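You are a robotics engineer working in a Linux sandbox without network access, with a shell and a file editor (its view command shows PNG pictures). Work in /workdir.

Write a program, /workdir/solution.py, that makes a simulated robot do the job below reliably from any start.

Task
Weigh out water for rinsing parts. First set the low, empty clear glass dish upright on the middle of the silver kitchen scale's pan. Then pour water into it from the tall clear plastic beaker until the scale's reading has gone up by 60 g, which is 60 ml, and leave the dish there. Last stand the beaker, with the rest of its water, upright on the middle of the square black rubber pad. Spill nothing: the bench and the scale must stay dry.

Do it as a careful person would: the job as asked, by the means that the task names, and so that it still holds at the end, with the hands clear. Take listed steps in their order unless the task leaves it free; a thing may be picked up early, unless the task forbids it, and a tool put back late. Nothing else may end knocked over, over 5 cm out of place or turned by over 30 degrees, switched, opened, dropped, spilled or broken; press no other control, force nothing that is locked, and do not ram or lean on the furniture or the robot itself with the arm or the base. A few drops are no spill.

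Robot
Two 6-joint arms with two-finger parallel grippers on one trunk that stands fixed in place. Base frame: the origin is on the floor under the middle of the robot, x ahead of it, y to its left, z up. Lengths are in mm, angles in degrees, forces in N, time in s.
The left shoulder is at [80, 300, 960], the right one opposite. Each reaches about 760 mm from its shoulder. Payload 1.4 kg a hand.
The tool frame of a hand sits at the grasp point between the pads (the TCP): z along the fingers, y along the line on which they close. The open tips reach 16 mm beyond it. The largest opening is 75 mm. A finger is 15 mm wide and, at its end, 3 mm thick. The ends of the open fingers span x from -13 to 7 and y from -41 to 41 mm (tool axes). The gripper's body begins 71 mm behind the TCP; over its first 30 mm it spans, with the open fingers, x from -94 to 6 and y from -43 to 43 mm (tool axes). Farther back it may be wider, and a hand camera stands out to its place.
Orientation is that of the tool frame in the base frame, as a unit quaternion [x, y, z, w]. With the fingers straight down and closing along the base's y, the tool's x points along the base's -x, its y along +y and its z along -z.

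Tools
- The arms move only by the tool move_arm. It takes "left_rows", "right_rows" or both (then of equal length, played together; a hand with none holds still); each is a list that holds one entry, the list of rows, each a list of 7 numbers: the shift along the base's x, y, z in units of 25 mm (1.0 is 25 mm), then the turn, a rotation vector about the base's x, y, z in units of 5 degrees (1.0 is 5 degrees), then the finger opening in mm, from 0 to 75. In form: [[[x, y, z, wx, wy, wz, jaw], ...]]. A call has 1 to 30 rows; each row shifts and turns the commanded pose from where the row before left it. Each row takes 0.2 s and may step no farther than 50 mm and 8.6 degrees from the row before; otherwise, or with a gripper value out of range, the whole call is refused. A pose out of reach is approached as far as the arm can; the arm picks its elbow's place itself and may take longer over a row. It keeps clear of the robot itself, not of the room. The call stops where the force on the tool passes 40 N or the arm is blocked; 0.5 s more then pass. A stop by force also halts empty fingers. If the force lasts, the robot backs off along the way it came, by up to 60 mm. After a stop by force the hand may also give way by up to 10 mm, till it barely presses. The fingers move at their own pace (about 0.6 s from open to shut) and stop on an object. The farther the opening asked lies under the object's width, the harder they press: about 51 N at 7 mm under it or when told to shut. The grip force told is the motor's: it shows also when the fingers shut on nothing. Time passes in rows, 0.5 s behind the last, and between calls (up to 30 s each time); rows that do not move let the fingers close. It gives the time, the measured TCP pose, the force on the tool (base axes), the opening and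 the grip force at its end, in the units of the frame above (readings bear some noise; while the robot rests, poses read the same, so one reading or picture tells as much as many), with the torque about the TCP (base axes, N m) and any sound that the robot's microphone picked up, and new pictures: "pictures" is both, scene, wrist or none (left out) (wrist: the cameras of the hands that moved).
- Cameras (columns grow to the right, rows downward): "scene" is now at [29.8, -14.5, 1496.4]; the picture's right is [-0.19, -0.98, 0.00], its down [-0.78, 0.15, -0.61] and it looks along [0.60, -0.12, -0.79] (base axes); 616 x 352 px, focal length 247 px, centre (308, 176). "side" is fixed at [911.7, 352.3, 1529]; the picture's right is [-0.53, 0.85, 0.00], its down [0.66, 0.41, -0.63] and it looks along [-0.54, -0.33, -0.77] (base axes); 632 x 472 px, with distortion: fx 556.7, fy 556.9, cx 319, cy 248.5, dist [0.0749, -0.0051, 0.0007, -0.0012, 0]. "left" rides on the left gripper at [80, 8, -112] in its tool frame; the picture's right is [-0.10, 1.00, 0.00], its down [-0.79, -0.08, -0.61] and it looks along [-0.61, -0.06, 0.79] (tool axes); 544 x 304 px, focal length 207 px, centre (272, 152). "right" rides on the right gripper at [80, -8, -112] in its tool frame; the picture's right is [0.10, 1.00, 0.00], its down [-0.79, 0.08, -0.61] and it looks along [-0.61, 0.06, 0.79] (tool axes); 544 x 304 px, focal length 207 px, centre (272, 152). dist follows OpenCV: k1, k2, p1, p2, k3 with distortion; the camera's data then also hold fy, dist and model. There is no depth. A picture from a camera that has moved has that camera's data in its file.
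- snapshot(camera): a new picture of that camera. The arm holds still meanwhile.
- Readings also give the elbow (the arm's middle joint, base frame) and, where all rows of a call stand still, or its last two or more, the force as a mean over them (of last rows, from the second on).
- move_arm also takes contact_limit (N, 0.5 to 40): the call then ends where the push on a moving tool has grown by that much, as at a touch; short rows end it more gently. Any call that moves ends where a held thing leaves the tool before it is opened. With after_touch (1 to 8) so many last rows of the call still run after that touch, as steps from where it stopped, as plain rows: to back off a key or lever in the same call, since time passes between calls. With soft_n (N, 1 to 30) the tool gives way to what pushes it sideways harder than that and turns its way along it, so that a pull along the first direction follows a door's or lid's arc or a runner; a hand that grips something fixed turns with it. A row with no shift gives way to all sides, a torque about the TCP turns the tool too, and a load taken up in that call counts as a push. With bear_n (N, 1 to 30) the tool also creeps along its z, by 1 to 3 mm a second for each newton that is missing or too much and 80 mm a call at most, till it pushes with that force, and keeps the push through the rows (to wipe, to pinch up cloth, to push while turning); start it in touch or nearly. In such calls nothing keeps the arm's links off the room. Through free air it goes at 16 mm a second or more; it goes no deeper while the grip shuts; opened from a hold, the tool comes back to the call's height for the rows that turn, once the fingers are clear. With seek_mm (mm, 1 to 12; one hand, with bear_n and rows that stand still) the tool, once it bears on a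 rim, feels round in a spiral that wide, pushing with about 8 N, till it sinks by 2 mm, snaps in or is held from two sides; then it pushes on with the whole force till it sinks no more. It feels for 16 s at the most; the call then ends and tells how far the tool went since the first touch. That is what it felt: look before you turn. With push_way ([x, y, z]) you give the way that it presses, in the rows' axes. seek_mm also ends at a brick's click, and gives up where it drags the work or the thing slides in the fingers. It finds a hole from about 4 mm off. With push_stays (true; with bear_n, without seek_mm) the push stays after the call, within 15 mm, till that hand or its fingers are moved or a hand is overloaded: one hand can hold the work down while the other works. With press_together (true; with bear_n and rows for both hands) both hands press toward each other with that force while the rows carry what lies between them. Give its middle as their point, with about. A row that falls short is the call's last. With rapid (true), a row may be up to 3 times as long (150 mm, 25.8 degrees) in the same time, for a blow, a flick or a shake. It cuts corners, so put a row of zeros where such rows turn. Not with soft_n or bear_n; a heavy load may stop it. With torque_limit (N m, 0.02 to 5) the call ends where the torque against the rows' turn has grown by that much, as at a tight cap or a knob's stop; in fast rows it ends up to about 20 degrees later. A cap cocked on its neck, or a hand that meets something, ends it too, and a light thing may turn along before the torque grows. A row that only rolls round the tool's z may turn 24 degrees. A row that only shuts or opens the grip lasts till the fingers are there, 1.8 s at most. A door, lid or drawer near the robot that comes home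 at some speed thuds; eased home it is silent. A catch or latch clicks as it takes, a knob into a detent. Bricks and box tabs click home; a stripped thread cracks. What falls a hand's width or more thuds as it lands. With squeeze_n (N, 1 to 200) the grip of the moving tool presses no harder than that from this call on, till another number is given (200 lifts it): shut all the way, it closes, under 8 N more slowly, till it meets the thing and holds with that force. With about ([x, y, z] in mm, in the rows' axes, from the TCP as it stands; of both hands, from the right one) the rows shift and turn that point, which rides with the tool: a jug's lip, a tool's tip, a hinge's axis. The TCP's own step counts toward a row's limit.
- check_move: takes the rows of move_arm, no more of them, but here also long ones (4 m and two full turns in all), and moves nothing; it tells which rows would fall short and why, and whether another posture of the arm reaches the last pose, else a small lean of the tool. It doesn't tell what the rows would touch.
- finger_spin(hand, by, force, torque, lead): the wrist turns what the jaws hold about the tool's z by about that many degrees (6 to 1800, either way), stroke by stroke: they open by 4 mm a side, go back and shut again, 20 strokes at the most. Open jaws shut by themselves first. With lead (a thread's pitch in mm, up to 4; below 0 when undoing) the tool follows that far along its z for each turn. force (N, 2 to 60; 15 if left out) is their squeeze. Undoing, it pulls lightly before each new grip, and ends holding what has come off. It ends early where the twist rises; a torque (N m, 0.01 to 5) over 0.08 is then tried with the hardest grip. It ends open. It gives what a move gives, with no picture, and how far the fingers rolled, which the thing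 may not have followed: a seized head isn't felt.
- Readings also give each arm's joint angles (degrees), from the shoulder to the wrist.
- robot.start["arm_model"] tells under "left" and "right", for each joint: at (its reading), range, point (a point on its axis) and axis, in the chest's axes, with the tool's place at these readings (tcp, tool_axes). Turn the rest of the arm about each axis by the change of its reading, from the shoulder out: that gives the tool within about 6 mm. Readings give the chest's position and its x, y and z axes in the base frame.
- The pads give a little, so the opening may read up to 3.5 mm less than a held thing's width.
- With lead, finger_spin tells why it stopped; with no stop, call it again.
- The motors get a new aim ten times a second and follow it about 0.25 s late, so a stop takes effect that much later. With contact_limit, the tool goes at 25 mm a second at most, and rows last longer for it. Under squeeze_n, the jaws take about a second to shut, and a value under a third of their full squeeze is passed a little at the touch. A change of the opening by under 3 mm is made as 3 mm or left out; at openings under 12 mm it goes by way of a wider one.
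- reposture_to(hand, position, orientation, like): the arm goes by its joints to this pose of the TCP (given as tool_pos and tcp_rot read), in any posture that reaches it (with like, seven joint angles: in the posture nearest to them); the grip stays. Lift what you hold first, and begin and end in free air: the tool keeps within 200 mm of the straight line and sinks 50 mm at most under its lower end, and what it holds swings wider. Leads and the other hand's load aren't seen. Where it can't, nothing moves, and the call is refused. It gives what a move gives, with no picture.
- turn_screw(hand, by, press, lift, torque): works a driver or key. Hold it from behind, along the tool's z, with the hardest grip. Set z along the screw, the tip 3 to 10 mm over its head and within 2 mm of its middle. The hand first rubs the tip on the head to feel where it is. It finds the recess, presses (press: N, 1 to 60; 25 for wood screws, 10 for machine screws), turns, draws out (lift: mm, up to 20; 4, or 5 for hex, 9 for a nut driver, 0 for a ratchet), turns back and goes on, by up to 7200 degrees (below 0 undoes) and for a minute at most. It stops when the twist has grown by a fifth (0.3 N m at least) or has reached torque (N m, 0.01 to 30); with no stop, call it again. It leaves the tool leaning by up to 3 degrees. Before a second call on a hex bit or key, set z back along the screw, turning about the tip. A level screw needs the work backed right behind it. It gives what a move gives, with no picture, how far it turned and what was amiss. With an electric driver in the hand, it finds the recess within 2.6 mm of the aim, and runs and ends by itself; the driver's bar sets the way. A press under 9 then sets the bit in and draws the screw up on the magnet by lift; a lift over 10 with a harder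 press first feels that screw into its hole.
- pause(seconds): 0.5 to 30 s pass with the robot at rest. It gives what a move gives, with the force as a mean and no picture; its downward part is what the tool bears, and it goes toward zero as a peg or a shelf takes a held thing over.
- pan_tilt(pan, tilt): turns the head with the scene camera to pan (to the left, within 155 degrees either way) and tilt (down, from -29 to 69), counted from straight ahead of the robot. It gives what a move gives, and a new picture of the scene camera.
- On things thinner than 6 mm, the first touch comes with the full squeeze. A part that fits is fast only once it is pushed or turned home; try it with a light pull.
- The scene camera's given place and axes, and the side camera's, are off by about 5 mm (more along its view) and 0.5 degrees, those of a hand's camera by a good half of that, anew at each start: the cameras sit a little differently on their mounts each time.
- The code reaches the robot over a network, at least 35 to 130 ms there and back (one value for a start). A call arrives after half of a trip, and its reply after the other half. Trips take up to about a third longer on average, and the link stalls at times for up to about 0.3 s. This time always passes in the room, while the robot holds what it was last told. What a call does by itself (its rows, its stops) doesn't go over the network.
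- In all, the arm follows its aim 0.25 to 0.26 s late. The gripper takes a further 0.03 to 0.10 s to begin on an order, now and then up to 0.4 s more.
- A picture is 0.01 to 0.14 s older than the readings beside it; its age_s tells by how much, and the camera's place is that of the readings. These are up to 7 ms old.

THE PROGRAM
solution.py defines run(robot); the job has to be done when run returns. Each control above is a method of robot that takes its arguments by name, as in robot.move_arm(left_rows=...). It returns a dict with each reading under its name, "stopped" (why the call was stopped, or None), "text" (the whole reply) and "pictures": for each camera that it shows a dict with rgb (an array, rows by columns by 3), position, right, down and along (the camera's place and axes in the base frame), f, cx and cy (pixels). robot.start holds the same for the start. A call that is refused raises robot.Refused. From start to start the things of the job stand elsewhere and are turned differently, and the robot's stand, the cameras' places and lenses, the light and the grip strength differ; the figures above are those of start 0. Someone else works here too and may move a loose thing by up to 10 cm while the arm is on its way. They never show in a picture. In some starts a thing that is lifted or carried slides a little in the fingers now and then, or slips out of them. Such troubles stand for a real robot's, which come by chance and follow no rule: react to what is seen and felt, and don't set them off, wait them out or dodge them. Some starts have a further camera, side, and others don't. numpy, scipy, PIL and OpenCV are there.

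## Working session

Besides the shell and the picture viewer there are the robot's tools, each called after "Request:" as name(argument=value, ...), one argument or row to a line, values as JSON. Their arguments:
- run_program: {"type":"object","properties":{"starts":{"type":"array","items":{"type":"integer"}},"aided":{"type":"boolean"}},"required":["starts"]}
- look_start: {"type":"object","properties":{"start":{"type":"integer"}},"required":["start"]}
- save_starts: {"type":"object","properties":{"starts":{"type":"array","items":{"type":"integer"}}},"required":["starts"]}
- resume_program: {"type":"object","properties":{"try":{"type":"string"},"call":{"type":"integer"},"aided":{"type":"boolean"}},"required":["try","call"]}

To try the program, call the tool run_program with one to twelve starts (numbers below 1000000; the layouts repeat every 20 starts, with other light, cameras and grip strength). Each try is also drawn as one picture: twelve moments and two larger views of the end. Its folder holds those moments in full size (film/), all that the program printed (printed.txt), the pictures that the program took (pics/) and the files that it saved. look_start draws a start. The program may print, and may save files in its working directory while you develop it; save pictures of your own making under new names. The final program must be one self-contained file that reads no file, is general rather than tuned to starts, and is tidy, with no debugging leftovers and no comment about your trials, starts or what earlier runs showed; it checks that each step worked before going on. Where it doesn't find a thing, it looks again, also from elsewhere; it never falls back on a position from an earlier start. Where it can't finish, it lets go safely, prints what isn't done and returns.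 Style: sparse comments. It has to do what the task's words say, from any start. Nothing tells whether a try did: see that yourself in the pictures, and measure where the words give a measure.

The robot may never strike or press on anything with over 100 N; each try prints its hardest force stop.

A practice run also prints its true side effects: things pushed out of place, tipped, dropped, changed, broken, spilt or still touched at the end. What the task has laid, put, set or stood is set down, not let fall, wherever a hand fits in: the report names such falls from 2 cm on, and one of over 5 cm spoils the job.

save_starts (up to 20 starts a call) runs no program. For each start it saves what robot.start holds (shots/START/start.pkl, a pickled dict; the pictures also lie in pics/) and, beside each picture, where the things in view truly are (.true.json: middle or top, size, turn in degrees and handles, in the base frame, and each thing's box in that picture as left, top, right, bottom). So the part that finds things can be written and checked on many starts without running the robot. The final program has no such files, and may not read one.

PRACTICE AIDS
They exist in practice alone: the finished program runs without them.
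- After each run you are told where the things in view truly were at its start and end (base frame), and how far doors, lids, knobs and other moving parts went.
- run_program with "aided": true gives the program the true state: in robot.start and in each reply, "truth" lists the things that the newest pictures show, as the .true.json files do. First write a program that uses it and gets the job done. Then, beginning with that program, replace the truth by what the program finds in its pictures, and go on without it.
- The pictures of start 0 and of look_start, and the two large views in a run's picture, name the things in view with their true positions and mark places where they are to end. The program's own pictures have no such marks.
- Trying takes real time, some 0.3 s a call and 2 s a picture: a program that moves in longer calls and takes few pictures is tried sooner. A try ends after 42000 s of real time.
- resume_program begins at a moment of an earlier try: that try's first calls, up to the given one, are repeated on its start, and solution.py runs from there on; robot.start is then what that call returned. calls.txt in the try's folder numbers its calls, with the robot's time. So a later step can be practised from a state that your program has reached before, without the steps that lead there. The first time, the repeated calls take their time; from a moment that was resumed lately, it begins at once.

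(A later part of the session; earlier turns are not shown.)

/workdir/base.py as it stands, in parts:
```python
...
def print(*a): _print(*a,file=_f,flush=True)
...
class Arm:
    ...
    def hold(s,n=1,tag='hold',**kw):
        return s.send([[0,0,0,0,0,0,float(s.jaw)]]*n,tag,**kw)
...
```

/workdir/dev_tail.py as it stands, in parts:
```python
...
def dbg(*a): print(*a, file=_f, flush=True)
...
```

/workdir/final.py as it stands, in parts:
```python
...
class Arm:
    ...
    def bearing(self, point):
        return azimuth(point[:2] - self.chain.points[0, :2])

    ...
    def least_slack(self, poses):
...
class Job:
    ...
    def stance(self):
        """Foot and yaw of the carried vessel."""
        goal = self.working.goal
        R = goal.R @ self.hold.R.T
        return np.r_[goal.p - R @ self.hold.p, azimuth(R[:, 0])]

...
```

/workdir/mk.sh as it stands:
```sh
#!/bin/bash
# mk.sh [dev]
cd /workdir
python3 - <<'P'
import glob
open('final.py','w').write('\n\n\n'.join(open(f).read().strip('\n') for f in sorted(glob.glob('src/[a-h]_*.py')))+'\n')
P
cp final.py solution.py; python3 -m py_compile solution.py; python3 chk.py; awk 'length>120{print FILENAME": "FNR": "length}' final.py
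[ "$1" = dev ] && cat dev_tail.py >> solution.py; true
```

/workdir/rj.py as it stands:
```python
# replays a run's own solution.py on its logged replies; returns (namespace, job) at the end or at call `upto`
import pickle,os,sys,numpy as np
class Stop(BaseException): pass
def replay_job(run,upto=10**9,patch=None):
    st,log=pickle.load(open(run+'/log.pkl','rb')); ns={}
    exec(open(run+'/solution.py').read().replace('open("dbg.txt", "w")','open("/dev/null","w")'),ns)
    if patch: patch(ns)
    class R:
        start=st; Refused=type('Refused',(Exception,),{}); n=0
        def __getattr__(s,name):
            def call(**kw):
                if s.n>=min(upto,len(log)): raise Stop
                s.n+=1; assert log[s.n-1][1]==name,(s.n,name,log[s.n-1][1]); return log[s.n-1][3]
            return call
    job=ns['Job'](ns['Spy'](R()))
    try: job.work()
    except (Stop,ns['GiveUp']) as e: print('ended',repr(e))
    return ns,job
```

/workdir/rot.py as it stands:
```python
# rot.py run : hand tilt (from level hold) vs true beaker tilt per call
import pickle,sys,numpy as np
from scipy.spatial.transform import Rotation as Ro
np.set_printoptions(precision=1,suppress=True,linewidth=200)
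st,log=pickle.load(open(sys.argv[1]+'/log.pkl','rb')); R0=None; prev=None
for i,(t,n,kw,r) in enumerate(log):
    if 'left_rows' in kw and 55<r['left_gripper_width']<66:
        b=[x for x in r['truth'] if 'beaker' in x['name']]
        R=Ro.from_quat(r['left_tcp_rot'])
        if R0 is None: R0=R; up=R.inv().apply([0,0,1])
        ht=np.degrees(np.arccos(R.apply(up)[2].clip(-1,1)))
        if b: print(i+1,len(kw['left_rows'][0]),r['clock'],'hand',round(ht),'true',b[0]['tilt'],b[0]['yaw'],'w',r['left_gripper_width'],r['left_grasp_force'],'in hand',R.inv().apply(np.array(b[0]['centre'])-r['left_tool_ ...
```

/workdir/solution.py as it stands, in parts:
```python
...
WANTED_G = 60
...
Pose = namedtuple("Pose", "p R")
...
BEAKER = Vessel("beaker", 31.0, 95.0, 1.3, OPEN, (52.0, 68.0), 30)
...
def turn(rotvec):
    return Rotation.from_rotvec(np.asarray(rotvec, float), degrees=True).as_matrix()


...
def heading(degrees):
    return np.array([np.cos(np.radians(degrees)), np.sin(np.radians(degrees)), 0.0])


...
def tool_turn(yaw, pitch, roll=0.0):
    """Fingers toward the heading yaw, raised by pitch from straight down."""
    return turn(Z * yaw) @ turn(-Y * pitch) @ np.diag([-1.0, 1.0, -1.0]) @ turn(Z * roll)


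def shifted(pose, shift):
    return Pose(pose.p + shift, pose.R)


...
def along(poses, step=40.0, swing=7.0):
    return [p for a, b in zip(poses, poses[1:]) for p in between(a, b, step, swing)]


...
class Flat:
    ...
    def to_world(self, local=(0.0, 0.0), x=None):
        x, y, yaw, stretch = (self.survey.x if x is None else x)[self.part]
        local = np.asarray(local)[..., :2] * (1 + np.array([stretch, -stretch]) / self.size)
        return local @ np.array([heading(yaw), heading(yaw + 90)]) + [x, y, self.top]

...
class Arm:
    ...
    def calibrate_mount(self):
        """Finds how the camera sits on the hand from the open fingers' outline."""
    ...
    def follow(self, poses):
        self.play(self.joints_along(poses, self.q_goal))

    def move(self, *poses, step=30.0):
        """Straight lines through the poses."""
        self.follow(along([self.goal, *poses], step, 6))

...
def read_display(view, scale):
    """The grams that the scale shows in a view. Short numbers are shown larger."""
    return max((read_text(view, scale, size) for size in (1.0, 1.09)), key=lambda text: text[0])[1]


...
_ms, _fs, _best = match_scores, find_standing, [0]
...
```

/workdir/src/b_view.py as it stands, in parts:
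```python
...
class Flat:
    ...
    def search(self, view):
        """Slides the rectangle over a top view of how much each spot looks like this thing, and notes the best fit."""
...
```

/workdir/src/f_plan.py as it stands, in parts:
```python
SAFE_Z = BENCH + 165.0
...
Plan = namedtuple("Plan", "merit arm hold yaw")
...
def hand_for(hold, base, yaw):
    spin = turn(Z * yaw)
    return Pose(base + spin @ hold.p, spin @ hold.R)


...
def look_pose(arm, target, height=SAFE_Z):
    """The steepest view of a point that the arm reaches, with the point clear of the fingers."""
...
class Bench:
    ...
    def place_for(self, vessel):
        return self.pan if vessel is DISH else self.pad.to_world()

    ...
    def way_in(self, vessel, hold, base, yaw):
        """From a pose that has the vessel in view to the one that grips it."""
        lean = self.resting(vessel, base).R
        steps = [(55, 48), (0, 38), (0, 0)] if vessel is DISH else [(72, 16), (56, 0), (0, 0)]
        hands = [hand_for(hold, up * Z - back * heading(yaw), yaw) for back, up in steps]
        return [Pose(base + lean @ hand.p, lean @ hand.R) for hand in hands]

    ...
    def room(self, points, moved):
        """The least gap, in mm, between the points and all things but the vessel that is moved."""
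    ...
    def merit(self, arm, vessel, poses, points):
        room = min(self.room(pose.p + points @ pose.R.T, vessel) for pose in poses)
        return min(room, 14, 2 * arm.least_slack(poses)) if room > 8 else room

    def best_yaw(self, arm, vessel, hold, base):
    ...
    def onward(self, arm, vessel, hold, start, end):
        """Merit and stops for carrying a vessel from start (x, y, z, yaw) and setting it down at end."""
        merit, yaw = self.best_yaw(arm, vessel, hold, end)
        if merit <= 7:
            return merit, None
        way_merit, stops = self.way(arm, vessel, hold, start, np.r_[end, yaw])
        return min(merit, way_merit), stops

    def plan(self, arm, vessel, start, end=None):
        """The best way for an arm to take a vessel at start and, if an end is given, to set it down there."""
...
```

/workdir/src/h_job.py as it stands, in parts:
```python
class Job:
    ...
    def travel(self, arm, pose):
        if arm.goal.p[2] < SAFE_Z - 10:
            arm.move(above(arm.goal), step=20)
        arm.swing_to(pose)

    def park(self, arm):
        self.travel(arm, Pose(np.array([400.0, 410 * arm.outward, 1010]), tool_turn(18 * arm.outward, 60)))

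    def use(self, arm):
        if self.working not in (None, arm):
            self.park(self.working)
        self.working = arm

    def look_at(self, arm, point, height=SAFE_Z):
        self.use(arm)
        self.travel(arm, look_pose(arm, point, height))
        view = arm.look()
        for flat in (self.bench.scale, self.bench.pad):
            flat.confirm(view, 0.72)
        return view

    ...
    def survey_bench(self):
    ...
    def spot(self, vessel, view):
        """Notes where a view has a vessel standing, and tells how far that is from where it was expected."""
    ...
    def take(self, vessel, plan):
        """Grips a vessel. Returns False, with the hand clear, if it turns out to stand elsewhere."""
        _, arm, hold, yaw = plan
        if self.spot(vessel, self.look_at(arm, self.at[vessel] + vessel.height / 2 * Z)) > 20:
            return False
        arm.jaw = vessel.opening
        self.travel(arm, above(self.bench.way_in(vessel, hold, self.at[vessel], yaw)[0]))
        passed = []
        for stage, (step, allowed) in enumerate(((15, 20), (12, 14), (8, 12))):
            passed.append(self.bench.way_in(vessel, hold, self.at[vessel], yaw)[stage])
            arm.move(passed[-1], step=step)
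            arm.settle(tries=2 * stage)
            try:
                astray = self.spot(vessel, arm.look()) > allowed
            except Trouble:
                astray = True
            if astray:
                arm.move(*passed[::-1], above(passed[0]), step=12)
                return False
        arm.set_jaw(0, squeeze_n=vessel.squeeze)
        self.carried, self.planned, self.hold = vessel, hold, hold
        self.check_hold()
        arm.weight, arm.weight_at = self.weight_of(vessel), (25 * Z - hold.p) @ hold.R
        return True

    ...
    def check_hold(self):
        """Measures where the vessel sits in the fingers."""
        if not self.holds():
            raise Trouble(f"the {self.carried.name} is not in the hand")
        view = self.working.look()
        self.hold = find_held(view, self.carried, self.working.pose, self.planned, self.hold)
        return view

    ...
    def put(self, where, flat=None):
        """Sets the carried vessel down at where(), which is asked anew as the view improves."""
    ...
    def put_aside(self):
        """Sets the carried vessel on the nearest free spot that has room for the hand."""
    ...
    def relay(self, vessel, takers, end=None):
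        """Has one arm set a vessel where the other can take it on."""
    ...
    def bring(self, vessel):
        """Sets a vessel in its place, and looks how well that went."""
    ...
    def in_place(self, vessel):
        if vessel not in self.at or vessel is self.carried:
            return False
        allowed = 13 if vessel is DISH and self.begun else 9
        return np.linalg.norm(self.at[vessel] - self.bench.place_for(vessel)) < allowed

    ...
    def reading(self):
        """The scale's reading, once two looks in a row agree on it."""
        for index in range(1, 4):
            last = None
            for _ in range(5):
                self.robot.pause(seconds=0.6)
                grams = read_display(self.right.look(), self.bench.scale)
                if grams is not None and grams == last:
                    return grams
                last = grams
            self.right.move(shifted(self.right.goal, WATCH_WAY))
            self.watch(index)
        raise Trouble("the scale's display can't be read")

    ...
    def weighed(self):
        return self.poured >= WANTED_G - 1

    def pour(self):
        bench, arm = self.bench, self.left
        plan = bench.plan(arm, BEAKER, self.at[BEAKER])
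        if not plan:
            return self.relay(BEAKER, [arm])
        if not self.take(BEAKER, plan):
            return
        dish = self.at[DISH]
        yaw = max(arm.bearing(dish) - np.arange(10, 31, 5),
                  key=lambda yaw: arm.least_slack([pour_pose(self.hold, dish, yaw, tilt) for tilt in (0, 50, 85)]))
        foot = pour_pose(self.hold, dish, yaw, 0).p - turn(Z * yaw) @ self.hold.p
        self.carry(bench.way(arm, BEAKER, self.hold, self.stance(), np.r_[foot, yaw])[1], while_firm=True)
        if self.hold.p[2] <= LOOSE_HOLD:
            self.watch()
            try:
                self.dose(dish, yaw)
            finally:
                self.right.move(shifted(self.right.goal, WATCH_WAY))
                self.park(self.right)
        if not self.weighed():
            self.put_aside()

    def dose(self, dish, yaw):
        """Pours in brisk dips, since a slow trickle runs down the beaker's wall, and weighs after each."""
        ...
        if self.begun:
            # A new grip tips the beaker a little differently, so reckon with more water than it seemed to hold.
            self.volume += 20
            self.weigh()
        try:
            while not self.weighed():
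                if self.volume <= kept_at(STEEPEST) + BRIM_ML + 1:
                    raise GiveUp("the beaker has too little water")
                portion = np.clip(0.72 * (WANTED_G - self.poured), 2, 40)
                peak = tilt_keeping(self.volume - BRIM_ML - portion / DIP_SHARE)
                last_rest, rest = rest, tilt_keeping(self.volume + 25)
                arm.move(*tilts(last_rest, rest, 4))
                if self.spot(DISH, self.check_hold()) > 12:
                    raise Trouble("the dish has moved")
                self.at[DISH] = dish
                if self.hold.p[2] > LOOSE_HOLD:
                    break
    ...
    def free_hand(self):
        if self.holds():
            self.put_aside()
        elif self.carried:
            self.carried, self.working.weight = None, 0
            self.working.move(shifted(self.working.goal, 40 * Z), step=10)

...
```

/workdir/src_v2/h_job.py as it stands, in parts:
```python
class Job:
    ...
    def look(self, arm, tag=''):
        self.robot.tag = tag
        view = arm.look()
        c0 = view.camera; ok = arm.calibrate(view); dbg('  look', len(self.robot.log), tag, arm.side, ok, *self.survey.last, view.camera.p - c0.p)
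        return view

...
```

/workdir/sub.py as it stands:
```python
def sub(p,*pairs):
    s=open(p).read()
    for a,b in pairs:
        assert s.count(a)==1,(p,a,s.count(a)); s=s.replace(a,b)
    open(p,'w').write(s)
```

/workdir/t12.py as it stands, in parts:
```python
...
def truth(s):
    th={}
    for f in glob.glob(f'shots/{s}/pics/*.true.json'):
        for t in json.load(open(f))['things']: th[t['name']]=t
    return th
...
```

```bash
cd /workdir && sed -i "s/if 'left_rows' in kw and 55<r\['left_gripper_width'\]<66:/if 'left_rows' in kw and 55<r['left_gripper_width']<66 and r['left_grasp_force']>5:/" rot.py; python3 rot.py runs/021_start133 | head -62 | cut -c1-110; echo; for r in runs/020_start12[1-9] runs/021*; do echo -n "${r:5} "; grep -E '^beaker [0-9]+ held' $r/dbg.txt | awk '{printf "%s ", $NF}'; echo; done
```

```text
95 3 120.9 hand 0 true 0 -71.0 w 61.1 30.3 in hand [20.3 10.5  5. ]
97 5 122.8 hand 0 true 0 -71.0 w 61.1 29.9 in hand [23.2 10.2  5.7]
98 1 123.6 hand 1 true 1 -71.0 w 61.1 30.3 in hand [23.4 11.7  5.6]
100 7 125.8 hand 0 true 1 -69.0 w 60.8 28.0 in hand [21.4  8.2  4.3]
102 7 128.1 hand 0 true 1 -64.0 w 60.5 27.7 in hand [18.5  6.4  4. ]
104 6 130.2 hand 0 true 6 -55.0 w 60.5 26.7 in hand [17.3  5.6  5.2]
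106 7 132.5 hand 0 true 6 -46.0 w 60.5 27.3 in hand [16.3  3.2  5.8]
108 7 134.8 hand 1 true 10 -59.0 w 60.5 27.3 in hand [16.9  1.5  5.2]
109 1 135.6 hand 2 true 9 -59.0 w 60.5 26.4 in hand [17.4  2.2  4.8]
111 7 137.9 hand 3 true 10 -71.0 w 60.5 26.5 in hand [16.2  0.7  4.1]
115 9 147.8 hand 31 true 25 -71.0 w 60.5 26.7 in hand [20.2 -1.2  8. ]
117 1 149.2 hand 31 true 25 -71.0 w 60.5 27.5 in hand [20.4 -1.4  6.9]
118 1 149.9 hand 31 true 26 -70.0 w 60.5 27.0 in hand [17.5 -3.6  8.3]
119 1 150.7 hand 31 true 25 -70.0 w 60.5 26.4 in hand [20.  -1.2  7. ]
120 1 151.5 hand 31 true 26 -70.0 w 60.5 26.7 in hand [17.4 -2.9  7.6]
121 1 152.2 hand 31 true 25 -70.0 w 60.5 26.6 in hand [18.2 -1.6  6.8]
126 18 159.1 hand 31 true 26 -70.0 w 60.5 27.1 in hand [17.8 -2.   6.9]
131 7 163.9 hand 54 true 46 -66.0 w 60.5 27.1 in hand [17.3 -5.  12.1]
133 1 165.3 hand 54 true 46 -66.0 w 60.5 26.5 in hand [17.1 -4.8 11.9]
134 1 166.0 hand 54 true 46 -67.0 w 60.5 26.8 in hand [16.4 -4.9 11.3]
135 1 166.8 hand 54 true 46 -67.0 w 60.5 26.2 in hand [18.  -3.9 12.3]
136 1 167.6 hand 54 true 46 -67.0 w 60.5 27.1 in hand [15.9 -6.9 12.3]
137 1 168.3 hand 54 true 46 -66.0 w 60.5 26.6 in hand [18.  -5.8 12.6]
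138 12 171.3 hand 54 true 46 -66.0 w 60.5 27.1 in hand [15.1 -7.5 12.5]
143 4 175.6 hand 65 true 58 -61.0 w 60.5 26.7 in hand [15.5 -6.1 13.8]
145 1 177.0 hand 65 true 58 -61.0 w 60.5 26.7 in hand [15.4 -6.4 13.9]
146 1 177.8 hand 65 true 57 -61.0 w 60.5 26.8 in hand [12.9 -6.3 13.7]
147 1 178.5 hand 65 true 58 -61.0 w 60.5 26.8 in hand [14.9 -6.7 14.4]
148 13 181.7 hand 66 true 58 -60.0 w 60.5 26.1 in hand [12.7 -7.8 14.4]
153 3 185.7 hand 72 true 64 -57.0 w 60.5 25.8 in hand [15.2 -5.6 15.1]
155 1 187.2 hand 72 true 64 -57.0 w 60.5 26.2 in hand [14.8 -5.9 15.1]
156 1 187.9 hand 72 true 64 -57.0 w 60.5 26.7 in hand [11.5 -6.4 13.8]
157 1 188.7 hand 72 true 64 -57.0 w 60.5 26.3 in hand [14.9 -6.1 14.7]
158 1 189.5 hand 72 true 64 -57.0 w 60.5 25.9 in hand [11.7 -7.4 14.4]
159 1 190.2 hand 72 true 64 -57.0 w 60.5 26.3 in hand [14.8 -6.6 15.3]
160 6 192.0 hand 72 true 64 -58.0 w 60.5 25.9 in hand [11.6 -8.1 15. ]
165 2 195.9 hand 73 true 65 -56.0 w 60.5 25.8 in hand [14.1 -8.  15.7]
167 1 197.4 hand 73 true 65 -56.0 w 60.5 26.1 in hand [14.6 -7.5 15.6]
168 1 198.2 hand 72 true 64 -56.0 w 60.5 26.2 in hand [11.3 -8.8 14.8]
169 1 198.9 hand 72 true 64 -56.0 w 60.5 26.0 in hand [14.6 -7.5 15.5]
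170 1 199.7 hand 73 true 65 -56.0 w 60.5 26.3 in hand [11.6 -7.2 14.4]
171 1 200.5 hand 72 true 65 -56.0 w 60.5 26.2 in hand [14.1 -6.1 15.2]
172 6 202.3 hand 73 true 65 -57.0 w 60.5 26.5 in hand [12.1 -7.9 15.1]
177 16 209.0 hand 3 true 14 -71.0 w 60.5 25.6 in hand [15.9  1.3  5.7]
184 1 219.3 hand 3 true 14 -72.0 w 60.5 26.1 in hand [15.7  1.7  5.4]
186 7 221.7 hand 1 true 16 -60.0 w 60.5 26.5 in hand [18.9  3.7  7.4]
188 7 224.0 hand 0 true 16 -48.0 w 60.5 26.6 in hand [18.7  4.7  9.5]
190 6 226.2 hand 0 true 15 -57.0 w 60.5 25.9 in hand [17.5  8.1  7.6]
192 7 228.5 hand 0 true 15 -67.0 w 60.5 26.2 in hand [19.1  9.3  7. ]
194 6 230.6 hand 0 true 15 -69.0 w 60.5 25.8 in hand [21.3 10.4  7.8]
195 1 231.4 hand 0 true 15 -69.0 w 60.5 25.6 in hand [20.3  7.3  7.4]
197 4 233.0 hand 0 true 15 -68.0 w 60.5 26.3 in hand [20.3  7.9  6.8]
198 1 233.8 hand 0 true 15 -69.0 w 60.5 25.6 in hand [21.6 10.7  7.4]
199 1 234.6 hand 0 true 15 -69.0 w 60.5 25.7 in hand [21.9  8.1  7.9]
201 3 236.1 hand 1 true 16 -69.0 w 60.5 26.4 in hand [20.9 10.3  7.4]
202 2 237.0 hand 1 true 16 -69.0 w 60.5 25.8 in hand [20.3 10.7  7.7]
233 3 286.8 hand 0 true 0 -71.0 w 60.8 30.1 in hand [18.1 10.   6.7]
235 5 288.7 hand 0 true 4 -69.0 w 60.5 28.6 in hand [15.1  9.5  7.2]
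236 1 289.5 hand 1 true 4 -69.0 w 60.5 28.9 in hand [14.8  9.5  7.1]
238 2 290.8 hand 1 true 4 -67.0 w 60.5 29.3 in hand [13.6  7.8  7.2]
239 1 291.6 hand 0 true 4 -67.0 w 60.5 29.0 in hand [13.2 10.9  7.1]
241 5 293.4 hand 0 true 3 -67.0 w 60.5 28.7 in hand [13.2 10.4  6. ]

020_start121 0 1 1 1 2 1 28 51 61 67 67 1 2 2 2 2 
020_start122 0 0 0 0 1 0 0 0 0 0 29 51 61 67 68 1 1 1 1 1 
020_start123 0 0 0 0 1 1 28 51 61 66 68 1 2 1 1 1 
020_start124 0 1 2 3 2 2 27 50 60 65 67 8 10 10 10 10 
020_start125 0 0 0 0 1 1 28 51 62 66 68 1 1 1 1 3 
020_start126 0 0 1 1 1 1 28 51 61 66 67 1 1 1 1 1 
020_start127 1 1 1 1 1 1 29 51 62 66 68 0 1 1 1 1 
020_start128 0 1 1 1 1 1 28 52 62 66 68 0 1 1 1 0 
020_start129 0 1 1 1 1 1 28 51 62 67 1 1 1 0 0 
021_start120 0 1 1 0 0 0 0 0 29 51 62 66 66 67 8 9 9 9 10 9 8 0 0 0 0 
021_start121 1 1 1 1 1 1 1 1 28 50 61 66 67 2 2 2 2 2 2 2 
021_start130 0 0 0 0 0 0 0 1 1 1 2 1 28 52 62 66 67 0 1 1 1 1 1 1 
021_start131 0 0 1 1 2 2 2 1 28 51 61 66 68 1 1 1 1 1 1 1 
021_start132 0 0 0 2 2 2 2 2 28 52 62 66 68 6 10 10 9 0 0 0 1 65 65 65 1 1 1 1 1 1 1 
021_start133 0 1 1 1 0 1 1 1 6 6 9 10 25 46 58 64 65 14 16 16 15 15 15 15 0 4 4 4 0 0 0 0 
021_start134 0 1 1 0 0 0 0 1 29 50 61 66 67 2 2 3 3 6 6 5 
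021_start135 0 1 0 0 1 1 1 0 28 50 61 66 67 2 2 2 2 1 2 2 
021_start136 0 0 0 0 1 1 0 1 28 51 61 66 68 0 0 1 1 1 0 0 
021_start137 0 1 1 0 0 2 1 1 0 0 0 7 6 6 6 0 0 1 1 1 1 0 1 4 4 4 5 0 0 0 0 1 0 0 28 52 62 66 66 68 6 6 5 4 4 4 4 0 0 0 0 
021_start138 0 1 0 0 2 1 2 1 28 51 62 66 67 2 3 3 3 3 3 3 
021_start139 0 0 0 0 1 1 1 1 28 51 62 66 68 1 1 1 2 2 2 2 2 0 1 1 1 1 
```

```bash
cd /workdir && cat > rot3.py <<'P'
import re,sys,glob,numpy as np
rows=[]
for run in sys.argv[1:]:
    cur=None; G=[]
    for l in open(run+'/dbg.txt'):
        if l.startswith('take'): cur=dict(side=l.split()[2],plan=re.search(r'\[(.*?)\]',l)[1].split(),h=[],t=[],w=[],pour=False) if 'beaker' in l else None; G.append(cur)
        m=re.match(r'beaker \d+ held [\d.-]+ [\d.-]+ \[(.*?)\] w (\S+).*err \[(.*?)\] tilt (\d+)',l)
        if m and cur: cur['h'].append(np.array(m[1].split(),float)); cur['t'].append(int(m[4])); cur['w'].append(float(m[2]))
        if l.startswith('WEIGH') and cur: cur['pour']=True
    for g in G:
        if g and g['pour']:
            t=[x for x in g['t'] if x<22]; h=np.mean(g['h'][:3],0)
            rows.append((max(t),run[5:],g['plan'][2],h.round(0),g['w'][0],g['w'][-1]))
for r in sorted(rows,key=lambda r:r[0]): print(*r)
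P
python3 rot3.py runs/019* runs/020* runs/021*
```

```text
1 020_start122 53. [-2. -1. 53.] 60.9 60.7
1 020_start126 53. [-5. -0. 48.] 62.0 61.9
1 020_start127 53. [-2.  1. 54.] 60.8 60.8
1 020_start128 53. [-4.  1. 51.] 61.2 61.0
1 020_start129 53. [-1. -1. 57.] 62.2 61.9
1 021_start132 53. [-1.  1. 52.] 61.6 61.6
1 021_start136 53. [-1. -1. 55.] 60.8 60.8
2 020_start121 53. [-1.  2. 54.] 62.1 61.2
2 020_start123 53. [-2. -1. 52.] 60.8 60.8
2 021_start121 53. [-3.  1. 53.] 62.1 61.5
2 021_start130 53. [-1.  1. 54.] 61.2 61.1
2 021_start131 53. [-4. -0. 48.] 61.9 61.7
2 021_start135 53. [-2. -1. 54.] 61.9 60.5
2 021_start139 53. [-1. -1. 53.] 61.9 61.4
3 020_start125 53. [-3.  0. 54.] 62.1 61.9
3 021_start138 53. [-3.  0. 53.] 62.0 60.5
4 020_start120 53. [-3.  0. 55.] 60.8 61.6
6 021_start134 53. [-1.  0. 55.] 61.0 60.7
6 021_start137 53. [-4.  1. 52.] 60.7 60.2
10 020_start124 53. [ 3.  1. 53.] 61.9 60.2
10 021_start120 53. [-2.  0. 53.] 60.8 60.4
10 021_start132 53. [-5.  1. 52.] 62.0 60.1
16 021_start133 53. [ 1.  1. 53.] 61.1 60.5
```

```bash
cd /workdir && grep -m1 '!' runs/021_start130/dbg.txt | cut -c1-400; python3 - <<'P'
import pickle,numpy as np
st,log=pickle.load(open('/workdir/runs/021_start130/log.pkl','rb'))
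for i in range(36,47):
    t,n,k,r=log[i]
    if 'right_tool_pos' in r: print(i+1,t,n,len(k.get('right_rows',[[]])[0]),r['right_tool_pos'],r['right_joint angles'],r['right_gripper_width'])
print(st['arm_model']['right']['range'])
P
cat > c9.py <<'P'
import rj,sys,numpy as np
np.set_printoptions(precision=1,suppress=True,linewidth=200)
ns,job=rj.replay_job(sys.argv[1],int(sys.argv[2]))
b=job.bench; arm=job.working; v=job.carried or ns['DISH']; end=b.place_for(v); print(job.hold.p,arm.errors)
for sw in (0,8,-8,18,-18,30,-30):
    yaw=arm.bearing(end)+sw; poses=b.way_in(v,job.hold,end,yaw); poses=[ns['above'](poses[0]),*poses]; pts=ns['hand_points'](v.opening)
    print(sw,[round(b.room(p.p+pts@p.R.T,v),1) for p in poses],[round(arm.least_slack([p]),1) for p in poses])
P
python3 c9.py runs/021_start120 36; python3 c9.py runs/021_start139 147
```

```text
   ! 45 None ['right hand out of reach, approached as far as the arm can: row 1 (row 1: the arm is stretched; short by 0.0 mm and 3.0 degrees)']
37  move_arm 1 [633.5, 26.1, 863.8] [30.2, 55.8, 0.0, 67.1, -1.9, 93.3, 3.8] 6.6
39  move_arm 7 [611.7, 120.0, 864.2] [37.7, 66.1, 0.0, 47.1, 7.8, 92.5, 3.2] 6.6
41  move_arm 2 [615.7, 120.3, 857.7] [37.5, 67.8, 0.0, 45.3, 7.9, 92.4, 3.1] 6.6
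43  move_arm 4 [618.8, 121.3, 848.2] [37.4, 69.7, 0.0, 43.8, 7.4, 92.3, 3.1] 6.6
44  move_arm 2 [620.2, 121.6, 844.9] [37.3, 70.1, 0.0, 44.1, 6.3, 92.2, 3.1] 6.6
45  move_arm 3 [619.9, 122.5, 846.3] [37.4, 70.0, 0.0, 44.1, 6.2, 92.3, 3.1] 35.6
46  reposture_to 0 [619.9, 122.5, 846.3] [37.4, 70.0, 0.0, 44.1, 6.2, 92.3, 3.1] 35.6
47 survey_bench move_arm 5 [593.4, 104.4, 933.6] [37.5, 54.2, 0.0, 54.1, 12.5, 92.3, 3.1] 35.6
[[-148.0, 173.0], [-88.0, 118.0], [0.0, 0.0], [2.0, 175.0], [-88.0, 88.0], [2.0, 178.0], [-118.0, 118.0]]
Looking again, since there is no room to set the dish down.
ended Stop()
[ 4.  40.5 48. ] [ 0.5 -0.7  1.6 -4.7 -0.5 -1.1 -6.7  0.1  3.6  2.4 -0.8 -4.  -0.  -0.3  0. ]
0 [np.float64(50.2), np.float64(39.5), np.float64(34.0), np.float64(24.9)] [np.float64(21.5), np.float64(20.7), -1.0, np.float64(-0.1)]
8 [np.float64(50.2), np.float64(41.6), np.float64(34.4), np.float64(24.9)] [np.float64(22.6), np.float64(21.9), np.float64(1.5), np.float64(4.6)]
-8 [np.float64(50.2), np.float64(37.6), np.float64(33.1), np.float64(24.9)] [np.float64(18.8), np.float64(18.1), -1.0, -1.0]
18 [np.float64(50.2), np.float64(44.3), np.float64(35.2), np.float64(24.9)] [np.float64(22.1), np.float64(21.7), np.float64(3.1), np.float64(5.9)]
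-18 [np.float64(50.2), np.float64(34.8), np.float64(30.8), np.float64(24.9)] [np.float64(12.7), np.float64(12.1), -1.0, -1.0]
30 [np.float64(50.2), np.float64(42.0), np.float64(36.0), np.float64(24.9)] [np.float64(18.4), np.float64(18.5), np.float64(-3.7), np.float64(2.5)]
-30 [np.float64(50.1), np.float64(30.5), np.float64(28.0), np.float64(24.9)] [-1.0, -1.0, -1.0, -1.0]
Looking again, since there is no room to set the beaker down.
ended Stop()
[ 0. -2. 54.] [-0.7  0.8  0.6  1.5 -3.7 -2.6  2.6 -0.6  4.   0.2  1.4 -1.2 -0.3 -0.1 -0.2]
0 [np.float64(28.8), np.float64(8.5), np.float64(8.5), np.float64(18.8)] [np.float64(37.4), np.float64(37.7), np.float64(38.9), np.float64(46.8)]
8 [np.float64(28.8), np.float64(8.5), np.float64(8.5), np.float64(18.8)] [np.float64(38.6), np.float64(38.7), np.float64(40.1), np.float64(47.7)]
-8 [np.float64(28.8), np.float64(34.8), np.float64(18.8), np.float64(18.8)] [np.float64(38.3), np.float64(38.4), np.float64(39.8), np.float64(47.5)]
18 [np.float64(28.8), np.float64(8.5), np.float64(8.5), np.float64(18.8)] [np.float64(43.1), np.float64(42.5), np.float64(44.8), np.float64(46.8)]
-18 [np.float64(58.0), np.float64(34.8), np.float64(18.8), np.float64(18.8)] [np.float64(42.4), np.float64(41.8), np.float64(44.2), np.float64(47.0)]
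30 [np.float64(28.8), np.float64(8.5), np.float64(8.5), np.float64(18.8)] [np.float64(42.2), np.float64(44.8), np.float64(46.2), np.float64(44.3)]
-30 [np.float64(44.9), np.float64(34.8), np.float64(18.8), np.float64(18.8)] [np.float64(50.2), np.float64(49.5), np.float64(50.5), np.float64(44.7)]
```

```bash
cd /workdir && cat >> c9.py <<'P'
print(job.stance(), b.best_yaw(arm,v,job.hold,end), b.onward(arm,v,job.hold,job.stance(),end), end)
P
python3 c9.py runs/021_start139 147 | tail -4; sed -n '/WEIGH 61/,/take/p' runs/021_start139/dbg.txt | head -12 | cut -c1-160
```

```text
[616.9 215.6 796.  -43.5] (13.84, -50.27020679631634) (np.float64(7.137297774002491), array([[616.9, 215.6, 796. , -43.5],
       [411.5, 185.3, 796. , -18. ],
       [410.4,  -0.7, 796. , -40.6],
       [449.7, -54.7, 796. , -50.3]])) [449.7 -54.7 761. ]
WEIGH 61 volume 47
WEIGH 61 volume 47
TROUBLE 147 there is no room to set the beaker down
aside [616.9 215.6 797.  -43.5]
beaker 150 held 0.48 0 [-4.  0. 49.] w 61.6 off [-2.9  0.8 -2.9] [615.2 212.2 798.4] err [ 0.2  1.8 -0.1] tilt 1
beaker 153 held 0.46 0 [-4. -2. 51.] w 61.6 off [ 1.7 -0.7  2.3] [517.1 201.5 796.3] err [ 0.3  0.1 -0.2] tilt 1
beaker 155 held 0.52 0 [-2.  0. 50.] w 61.6 off [-0.3  1.   1.2] [408.8 185.  798.4] err [-3.1  0.7  1.9] tilt 1
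beaker 157 held 0.47 0 [ 0.  0. 51.] w 61.4 off [ 1.3 -1.   2.4] [410.6  92.3 797.5] err [-3.4  0.9  1. ] tilt 2
beaker 159 held 0.50 0 [ 0.  0. 52.] w 61.4 off [ 0.7 -1.5  2.8] [411.1  -2.2 797.7] err [-3.8  0.4  0.2] tilt 2
beaker 161 held 0.54 0 [-2.  3. 51.] w 61.4 off [ 1.2 -0.4  3.4] [517.5  -4.4 800.4] err [-1.5 -0.9 -0.1] tilt 2
beaker 163 held 0.47 0 [ 0. -1. 51.] w 61.4 off [ 0.3 -0.2  3.9] [618.2   3.7 799.9] err [-2.8  3.3 -1.6] tilt 2
beaker 167 held 0.47 0 [ 0. -1. 51.] w 61.4 off [0.2 0.6 0. ] [620.2   0.6 772. ] err [-3.8  1.1 -1.5] tilt 2
```

```bash
cd /workdir && python3 - <<'P'
from sub import sub
sub('src/h_job.py',
('''    def look_at(self, arm, point, height=SAFE_Z):
        self.use(arm)
        self.travel(arm, look_pose(arm, point, height))
        view = arm.look()
''','''    def look(self, arm):
        """A new view. Where it corrects the scale's place, the vessels' places go along."""
        before = self.bench.pan
        view = arm.look()
        for base in self.at.values():
            base += self.bench.pan - before
        return view

    def look_at(self, arm, point, height=SAFE_Z):
        self.use(arm)
        self.travel(arm, look_pose(arm, point, height))
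        view = self.look(arm)
'''),
('self.spot(vessel, arm.look())','self.spot(vessel, self.look(arm))'),
('view = self.working.look()','view = self.look(self.working)'),
('read_display(self.right.look(), ','read_display(self.look(self.right), '),
('''        if not self.weighed():
            self.put_aside()

''','''        if self.weighed():
            self.bring(BEAKER)
        else:
            self.put_aside()

'''),
('allowed = 13 if','allowed = 15 if'),
('np.clip(0.72 * (WANTED_G - self.poured), 2, 40)','np.clip(0.66 * (WANTED_G - self.poured), 2, 30)'))
sub('src/f_plan.py',('if room > 8 else room','if room > 3 else room'),
('''        if merit <= 7:
            return merit, None''','''        if merit <= 3:
            return merit, None'''))
P
./mk.sh dev; cat > exp_tail.py <<'P'


def _experiment(job):
    import time
    for arm in (job.left, job.right):
        job.park(arm); arm.calibrate_mount()
    job.survey_bench(); arm = job.left; truth = job.robot.truth
    while not job.bench.plan(arm, BEAKER, job.at[BEAKER], job.bench.pad.to_world()): job.relay(BEAKER, [arm])
    for k in range(24):
        depth = (0, 7, 13)[k % 3]
        hold = Pose(np.array([depth, 0, 53.0]), tool_turn(0, 62))
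        try:
            merit, yaw = job.bench.best_yaw(arm, BEAKER, hold, job.at[BEAKER])
            if not job.take(BEAKER, Plan(merit, arm, hold, yaw)): continue
            w0 = arm.opening; tl = []
            base = job.bench.pad.to_world() + [10, 0, 60]; up = hand_for(job.hold, base, yaw); way = yaw - 60
            def tipped(t, d=0):
                tip = turn(t * heading(way + 90)); return Pose(up.p + [0, d, 0], tip @ up.R)
            arm.move(shifted(arm.goal, 40 * Z), step=8); arm.move(up, step=15); tl.append(truth['plastic water beaker']['tilt'])
            arm.move(tipped(0, 60), tipped(0, -30), up, step=15); tl.append(truth['plastic water beaker']['tilt'])
            for _ in range(3):
                arm.follow([tipped(t) for t in (*range(3, 43, 3), 36, 30)]); job.robot.pause(seconds=6)
                arm.follow([tipped(t) for t in (25, 20, 15, 10, 5, 0)]); job.robot.pause(seconds=2)
            job.check_hold(); tl.append(truth['plastic water beaker']['tilt'])
            print('depth', depth, 'hold', job.hold.p, 'w', w0, arm.opening, 'tilts', tl, 'score', round(float(_best[0]), 2))
            job.put(lambda: job.bench.pad.to_world())
        except Trouble as t:
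            print('trouble', t); job.free_hand(); job.survey_bench()
Job.work = _experiment
P
cat exp_tail.py >> solution.py
```

```text
undefined set() attrs set()
unused [] []
```

Request:
run_program(
  starts=[123,124,131],
  aided=true,
)

```text
start 123: the program ran to its end; ended at 2052 s after 1102 calls; force stops 0; side effects: none; picture: runs/022_start123/film.png
truly, at the start (base frame, mm): glass rinsing dish middle [675.0, -37.0, 790.0], turned 72.0 degrees; kitchen scale pan top [638.0, 130.0, 778.0], turned -90.0 degrees; plastic water beaker middle [483.0, -185.0, 808.0], turned -21.0 degrees; black rubber pad middle [510.0, -50.0, 760.0], turned 180.0 degrees; steel parts dish middle [590.0, 370.0, 781.0], turned 180.0 degrees; kitchen scale tare button middle [534.0, 75.0, 779.0], slid to -0.0 (shut 0.0, open 2.0); kitchen scale middle [620.0, 130.0, 769.0], turned -90.0 degrees
truly, at the end (base frame, mm): glass rinsing dish middle [675.0, -37.0, 790.0], turned 72.0 degrees; kitchen scale pan top [638.0, 130.0, 778.0], turned -90.0 degrees; plastic water beaker middle [509.0, -48.0, 808.0], turned -11.0 degrees; black rubber pad middle [510.0, -50.0, 760.0], turned 180.0 degrees; kitchen scale tare button middle [534.0, 75.0, 779.0], slid to -0.0 (shut 0.0, open 2.0); square processor chip middle [480.0, -475.0, 763.0], turned -172.0 degrees; kitchen scale middle [620.0, 130.0, 769.0], turned -90.0 degrees; salmon soldering mat middle [525.0, -398.0, 761.0], turned 180.0 degrees; blue repaired board middle [550.0, -460.0, 764.0], turned -168.0 degrees; cut shield lid middle [590.0, -450.0, 763.0], turned -103.0 degrees; yellow oil bottle cap middle [584.0, -618.0, 828.0], turned 180.0 degrees; red precision screwdriver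 middle [697.0, -425.0, 819.0], turned 180.0 degrees; blue precision screwdriver middle [697.0, -453.0, 819.0], turned 180.0 degrees; yellow precision screwdriver middle [697.0, -481.0, 819.0], turned 180.0 degrees; yellow oil bottle middle [584.0, -618.0, 786.0], turned 180.0 degrees; black driver stand middle [695.0, -450.0, 781.0], turned 180.0 degrees
truly, parts that move: kitchen scale tare button slides from 0 (shut) to 2 (open) mm: -0 at the start, -0 to -0 on the way, -0 at the end; soldering heat knob turns from 0 (shut) to 90 (open) degrees: 0 at the start, 0 to 0 on the way, 0 at the end; top bench drawer slides from 0 (shut) to 340 (open) mm: 0 at the start, 0 to 0 on the way, 0 at the end; shallow bench drawer slides from 0 (shut) to 340 (open) mm: 0 at the start, 0 to 0 on the way, 0 at the end
depth 0 hold [-6.  3. 52.] w 60.8 60.8 tilts [1, 1, 1] score 0.55
depth 7 hold [ 3.  2. 51.] w 60.5 60.5 tilts [0, 0, 0] score 0.53
depth 13 hold [ 9.  3. 52.] w 60.1 60.1 tilts [0, 0, 0] score 0.51
depth 0 hold [-4.  3. 54.] w 60.8 60.8 tilts [0, 1, 0] score 0.6
depth 7 hold [ 3.  2. 54.] w 60.5 60.5 tilts [0, 0, 1] score 0.53
depth 13 hold [ 9.  3. 54.] w 59.8 59.8 tilts [0, 0, 0] score 0.53
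depth 0 hold [-2.  3. 55.] w 60.8 60.8 tilts [0, 1, 1] score 0.6
depth 7 hold [ 5.  3. 54.] w 60.5 60.5 tilts [0, 1, 0] score 0.49
depth 13 hold [ 9.  2. 52.] w 59.8 59.8 tilts [0, 1, 0] score 0.51
depth 0 hold [-4.  3. 55.] w 60.8 60.8 tilts [0, 1, 1] score 0.59
depth 7 hold [ 5.  3. 54.] w 60.5 60.5 tilts [0, 1, 1] score 0.55
depth 13 hold [11.  3. 57.] w 59.8 59.8 tilts [1, 1, 1] score 0.54
depth 0 hold [-4.  2. 52.] w 60.8 60.8 tilts [0, 0, 0] score 0.55
depth 7 hold [ 3.  2. 53.] w 60.5 60.5 tilts [0, 1, 1] score 0.54
depth 13 hold [ 9.  3. 53.] w 59.8 59.8 tilts [0, 1, 1] score 0.53
depth 0 hold [-4.  2. 52.] w 60.8 60.8 tilts [0, 1, 1] score 0.56
depth 7 hold [ 5.  3. 55.] w 60.5 60.5 tilts [0, 1, 1] score 0.54
depth 13 hold [11.  2. 54.] w 59.8 59.8 tilts [0, 1, 1] score 0.52
depth 0 hold [-4.  2. 53.] w 60.8 60.8 tilts [0, 1, 1] score 0.58
depth 7 hold [ 3.  3. 55.] w 60.5 60.5 tilts [1, 1, 1] score 0.54
depth 13 hold [ 9.  2. 54.] w 59.8 59.8 tilts [1, 1, 0] score 0.52
depth 0 hold [-4.  3. 55.] w 60.8 60.8 tilts [0, 1, 1] score 0.6
depth 7 hold [ 3.  2. 53.] w 60.5 60.5 tilts [1, 1, 1] score 0.54
depth 13 hold [ 9.  1. 53.] w 59.8 59.8 tilts [0, 1, 0] score 0.5
Not done: the dish is not on the middle of the pan; 0 g are poured instead of 60 g.

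start 124: the program ran to its end; ended at 2034 s after 1085 calls; force stops 0; side effects: none; picture: runs/022_start124/film.png
truly, at the start (base frame, mm): glass rinsing dish middle [640.0, -92.0, 790.0], turned -20.0 degrees; kitchen scale pan top [588.0, 80.0, 778.0], turned -90.0 degrees; plastic water beaker middle [416.0, -242.0, 808.0], turned 104.0 degrees; black rubber pad middle [460.0, -100.0, 760.0], turned 180.0 degrees; steel parts dish middle [540.0, 320.0, 781.0], turned 180.0 degrees; kitchen scale tare button middle [484.0, 25.0, 779.0], slid to -0.0 (shut 0.0, open 2.0); masking tape middle [520.0, 550.0, 772.0], turned 180.0 degrees; kitchen scale middle [570.0, 80.0, 769.0], turned -90.0 degrees; salmon soldering mat middle [475.0, -448.0, 761.0], turned 180.0 degrees
truly, at the end (base frame, mm): glass rinsing dish middle [640.0, -92.0, 790.0], turned -20.0 degrees; kitchen scale pan top [588.0, 80.0, 778.0], turned -90.0 degrees; plastic water beaker middle [464.0, -101.0, 808.0], turned 136.0 degrees; black rubber pad middle [460.0, -100.0, 760.0], turned -180.0 degrees; kitchen scale tare button middle [484.0, 25.0, 779.0], slid to -0.0 (shut 0.0, open 2.0); kitchen scale middle [570.0, 80.0, 769.0], turned -90.0 degrees; salmon soldering mat middle [475.0, -448.0, 761.0], turned 180.0 degrees; black memory chip middle [452.0, -504.0, 763.0], turned -149.0 degrees; square processor chip middle [430.0, -525.0, 763.0], turned -172.0 degrees; blue repaired board middle [500.0, -510.0, 764.0], turned -168.0 degrees; cut shield lid middle [540.0, -500.0, 763.0], turned -103.0 degrees; red precision screwdriver middle [647.0, -475.0, 819.0], turned 180.0 degrees; blue precision screwdriver middle [647.0, -503.0, 819.0], turned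 180.0 degrees; yellow precision screwdriver middle [647.0, -531.0, 819.0], turned 180.0 degrees; black driver stand middle [645.0, -500.0, 781.0], turned 180.0 degrees; top bench drawer middle [579.0, 121.0, 646.0], slid to 0.0 (shut 0.0, open 340.0)
truly, parts that move: kitchen scale tare button slides from 0 (shut) to 2 (open) mm: -0 at the start, -0 to -0 on the way, -0 at the end; soldering heat knob turns from 0 (shut) to 90 (open) degrees: 0 at the start, 0 to 0 on the way, 0 at the end; top bench drawer slides from 0 (shut) to 340 (open) mm: 0 at the start, 0 to 0 on the way, 0 at the end; shallow bench drawer slides from 0 (shut) to 340 (open) mm: 0 at the start, 0 to 0 on the way, 0 at the end
depth 0 hold [ 4.  2. 51.] w 61.9 61.2 tilts [0, 1, 2] score 0.39
depth 7 hold [ 3.  1. 89.] w 60.9 61.9 tilts [1, 2, 3] score 0.33
depth 13 hold [11.  2. 54.] w 59.8 59.8 tilts [0, 0, 0] score 0.53
depth 0 hold [-4.  2. 56.] w 60.9 60.9 tilts [1, 1, 1] score 0.58
depth 7 hold [ 3.  3. 52.] w 60.5 60.5 tilts [0, 1, 1] score 0.55
depth 13 hold [15.  1. 53.] w 59.8 59.5 tilts [0, 1, 4] score 0.41
depth 0 hold [ 0.  3. 53.] w 61.2 60.9 tilts [1, 1, 3] score 0.5
depth 7 hold [ 7.  2. 82.] w 60.5 61.5 tilts [1, 0, 1] score 0.35
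depth 13 hold [13.  2. 52.] w 59.8 59.8 tilts [1, 0, 2] score 0.47
depth 0 hold [ 0.  1. 53.] w 60.9 60.9 tilts [0, 1, 4] score 0.45
depth 7 hold [-5.  1. 87.] w 60.5 61.5 tilts [11, 10, 17] score 0.43
depth 13 hold [ 9.  2. 51.] w 59.8 59.8 tilts [0, 0, 1] score 0.53
depth 0 hold [-4.  3. 54.] w 60.9 60.9 tilts [1, 1, 1] score 0.55
depth 7 hold [ 7.  1. 53.] w 60.5 60.5 tilts [0, 1, 6] score 0.35
depth 13 hold [11.  1. 51.] w 60.2 60.2 tilts [0, 1, 1] score 0.45
depth 0 hold [-2.  2. 53.] w 60.9 60.9 tilts [1, 2, 2] score 0.53
depth 7 hold [ 9.  1. 53.] w 60.5 60.5 tilts [0, 1, 5] score 0.4
depth 13 hold [15.  1. 86.] w 60.2 60.2 tilts [11, 10, 9] score 0.35
depth 0 hold [ 2.  1. 53.] w 60.9 60.9 tilts [4, 2, 5] score 0.45
depth 7 hold [ 3.  2. 53.] w 60.9 60.9 tilts [0, 1, 1] score 0.53
depth 13 hold [15.  1. 52.] w 60.2 60.2 tilts [0, 1, 4] score 0.41
depth 0 hold [-4.  0. 52.] w 60.9 60.9 tilts [1, 1, 1] score 0.54
depth 7 hold [ 3.  1. 56.] w 60.5 60.2 tilts [1, 4, 14] score 0.31
depth 13 hold [11.  2. 54.] w 60.2 59.8 tilts [1, 2, 1] score 0.48
Not done: the dish is not on the middle of the pan; 0 g are poured instead of 60 g.

start 131: the program ran to its end; ended at 1969 s after 1074 calls; force stops 0; side effects: none; picture: runs/022_start131/film.png
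truly, at the start (base frame, mm): glass rinsing dish middle [601.0, -27.0, 790.0], turned -99.0 degrees; kitchen scale pan top [588.0, 130.0, 778.0], turned -90.0 degrees; plastic water beaker middle [467.0, -215.0, 808.0], turned 66.0 degrees; black rubber pad middle [447.0, -66.0, 760.0], turned 100.0 degrees; steel parts dish middle [540.0, 370.0, 781.0], turned 180.0 degrees; kitchen scale tare button middle [484.0, 75.0, 779.0], slid to -0.0 (shut 0.0, open 2.0); salmon soldering mat middle [475.0, -398.0, 761.0], turned 180.0 degrees; kitchen scale middle [570.0, 130.0, 769.0], turned -90.0 degrees; black memory chip middle [452.0, -454.0, 763.0], turned -149.0 degrees; square processor chip middle [430.0, -475.0, 763.0], turned -172.0 degrees; blue repaired board middle [500.0, -460.0, 764.0], turned -168.0 degrees
truly, at the end (base frame, mm): glass rinsing dish middle [601.0, -27.0, 790.0], turned -99.0 degrees; kitchen scale pan top [588.0, 130.0, 778.0], turned -90.0 degrees; plastic water beaker middle [450.0, -68.0, 808.0], turned 82.0 degrees; black rubber pad middle [448.0, -67.0, 760.0], turned 101.0 degrees; kitchen scale tare button middle [484.0, 75.0, 779.0], slid to -0.0 (shut 0.0, open 2.0); square processor chip middle [430.0, -475.0, 763.0], turned -172.0 degrees; black memory chip middle [452.0, -454.0, 763.0], turned -149.0 degrees; salmon soldering mat middle [475.0, -398.0, 761.0], turned 180.0 degrees; kitchen scale middle [570.0, 130.0, 769.0], turned -90.0 degrees; blue repaired board middle [500.0, -460.0, 764.0], turned -168.0 degrees; cut shield lid middle [540.0, -450.0, 763.0], turned -103.0 degrees; red precision screwdriver middle [647.0, -425.0, 819.0], turned 180.0 degrees; blue precision screwdriver middle [647.0, -453.0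, 819.0], turned 180.0 degrees; yellow precision screwdriver middle [647.0, -481.0, 819.0], turned 180.0 degrees; yellow oil bottle middle [534.0, -618.0, 786.0], turned 180.0 degrees; long white connector middle [543.0, -587.0, 761.0], turned 180.0 degrees
truly, parts that move: kitchen scale tare button slides from 0 (shut) to 2 (open) mm: -0 at the start, -0 to -0 on the way, -0 at the end; soldering heat knob turns from 0 (shut) to 90 (open) degrees: 0 at the start, 0 to 0 on the way, 0 at the end; top bench drawer slides from 0 (shut) to 340 (open) mm: 0 at the start, 0 to 0 on the way, 0 at the end; shallow bench drawer slides from 0 (shut) to 340 (open) mm: 0 at the start, 0 to 0 on the way, 0 at the end
depth 0 hold [ 2.  1. 52.] w 61.9 61.3 tilts [0, 1, 2] score 0.47
depth 7 hold [ 5.  1. 93.] w 60.9 61.9 tilts [3, 4, 5] score 0.39
depth 13 hold [13.  1. 62.] w 60.5 59.2 tilts [1, 1, 11] score 0.36
depth 0 hold [ 0.  1. 52.] w 60.9 60.9 tilts [1, 1, 3] score 0.44
depth 7 hold [ 7.  1. 53.] w 60.5 60.5 tilts [0, 1, 2] score 0.43
depth 13 hold [13.  2. 90.] w 60.1 61.1 tilts [1, 1, 3] score 0.35
depth 0 hold [ 0.  1. 53.] w 61.5 60.9 tilts [0, 1, 1] score 0.52
depth 7 hold [ 7.  1. 54.] w 60.5 60.3 tilts [1, 0, 2] score 0.45
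depth 13 hold [23.  1. 54.] w 60.1 58.8 tilts [0, 5, 4] score 0.44
depth 0 hold [ 2.  1. 53.] w 61.3 60.9 tilts [0, 2, 4] score 0.41
depth 7 hold [15.  0. 52.] w 60.5 60.3 tilts [0, 1, 9] score 0.3
depth 13 hold [ 9.  2. 51.] w 59.8 59.8 tilts [1, 0, 0] score 0.52
depth 0 hold [-4.  2. 53.] w 61.3 61.3 tilts [0, 1, 1] score 0.51
depth 7 hold [ 3. -1. 57.] w 60.7 60.3 tilts [0, 1, 15] score 0.28
depth 13 hold [13.  2. 54.] w 59.6 59.6 tilts [0, 0, 0] score 0.5
depth 0 hold [-2.  2. 52.] w 61.7 61.7 tilts [0, 1, 1] score 0.5
depth 7 hold [13.  0. 51.] w 60.7 60.5 tilts [1, 4, 8] score 0.3
depth 13 hold [11.  3. 54.] w 59.6 59.6 tilts [0, 0, 0] score 0.51
depth 0 hold [ 2.  1. 52.] w 61.9 60.9 tilts [0, 1, 4] score 0.41
trouble the left arm stopped: stopped in row 4 (left hand): the held thing left the tool; the commanded pose is now the measured one
depth 13 hold [ 9.  2. 51.] w 60.5 60.5 tilts [1, 1, 1] score 0.5
depth 0 hold [ 2.  1. 52.] w 60.7 60.7 tilts [0, 0, 3] score 0.42
depth 7 hold [ 5.  1. 53.] w 60.5 60.5 tilts [0, 0, 0] score 0.48
depth 13 hold [11.  2. 90.] w 60.3 60.9 tilts [1, 2, 3] score 0.34
Not done: the dish is not on the middle of the pan; 0 g are poured instead of 60 g.
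```

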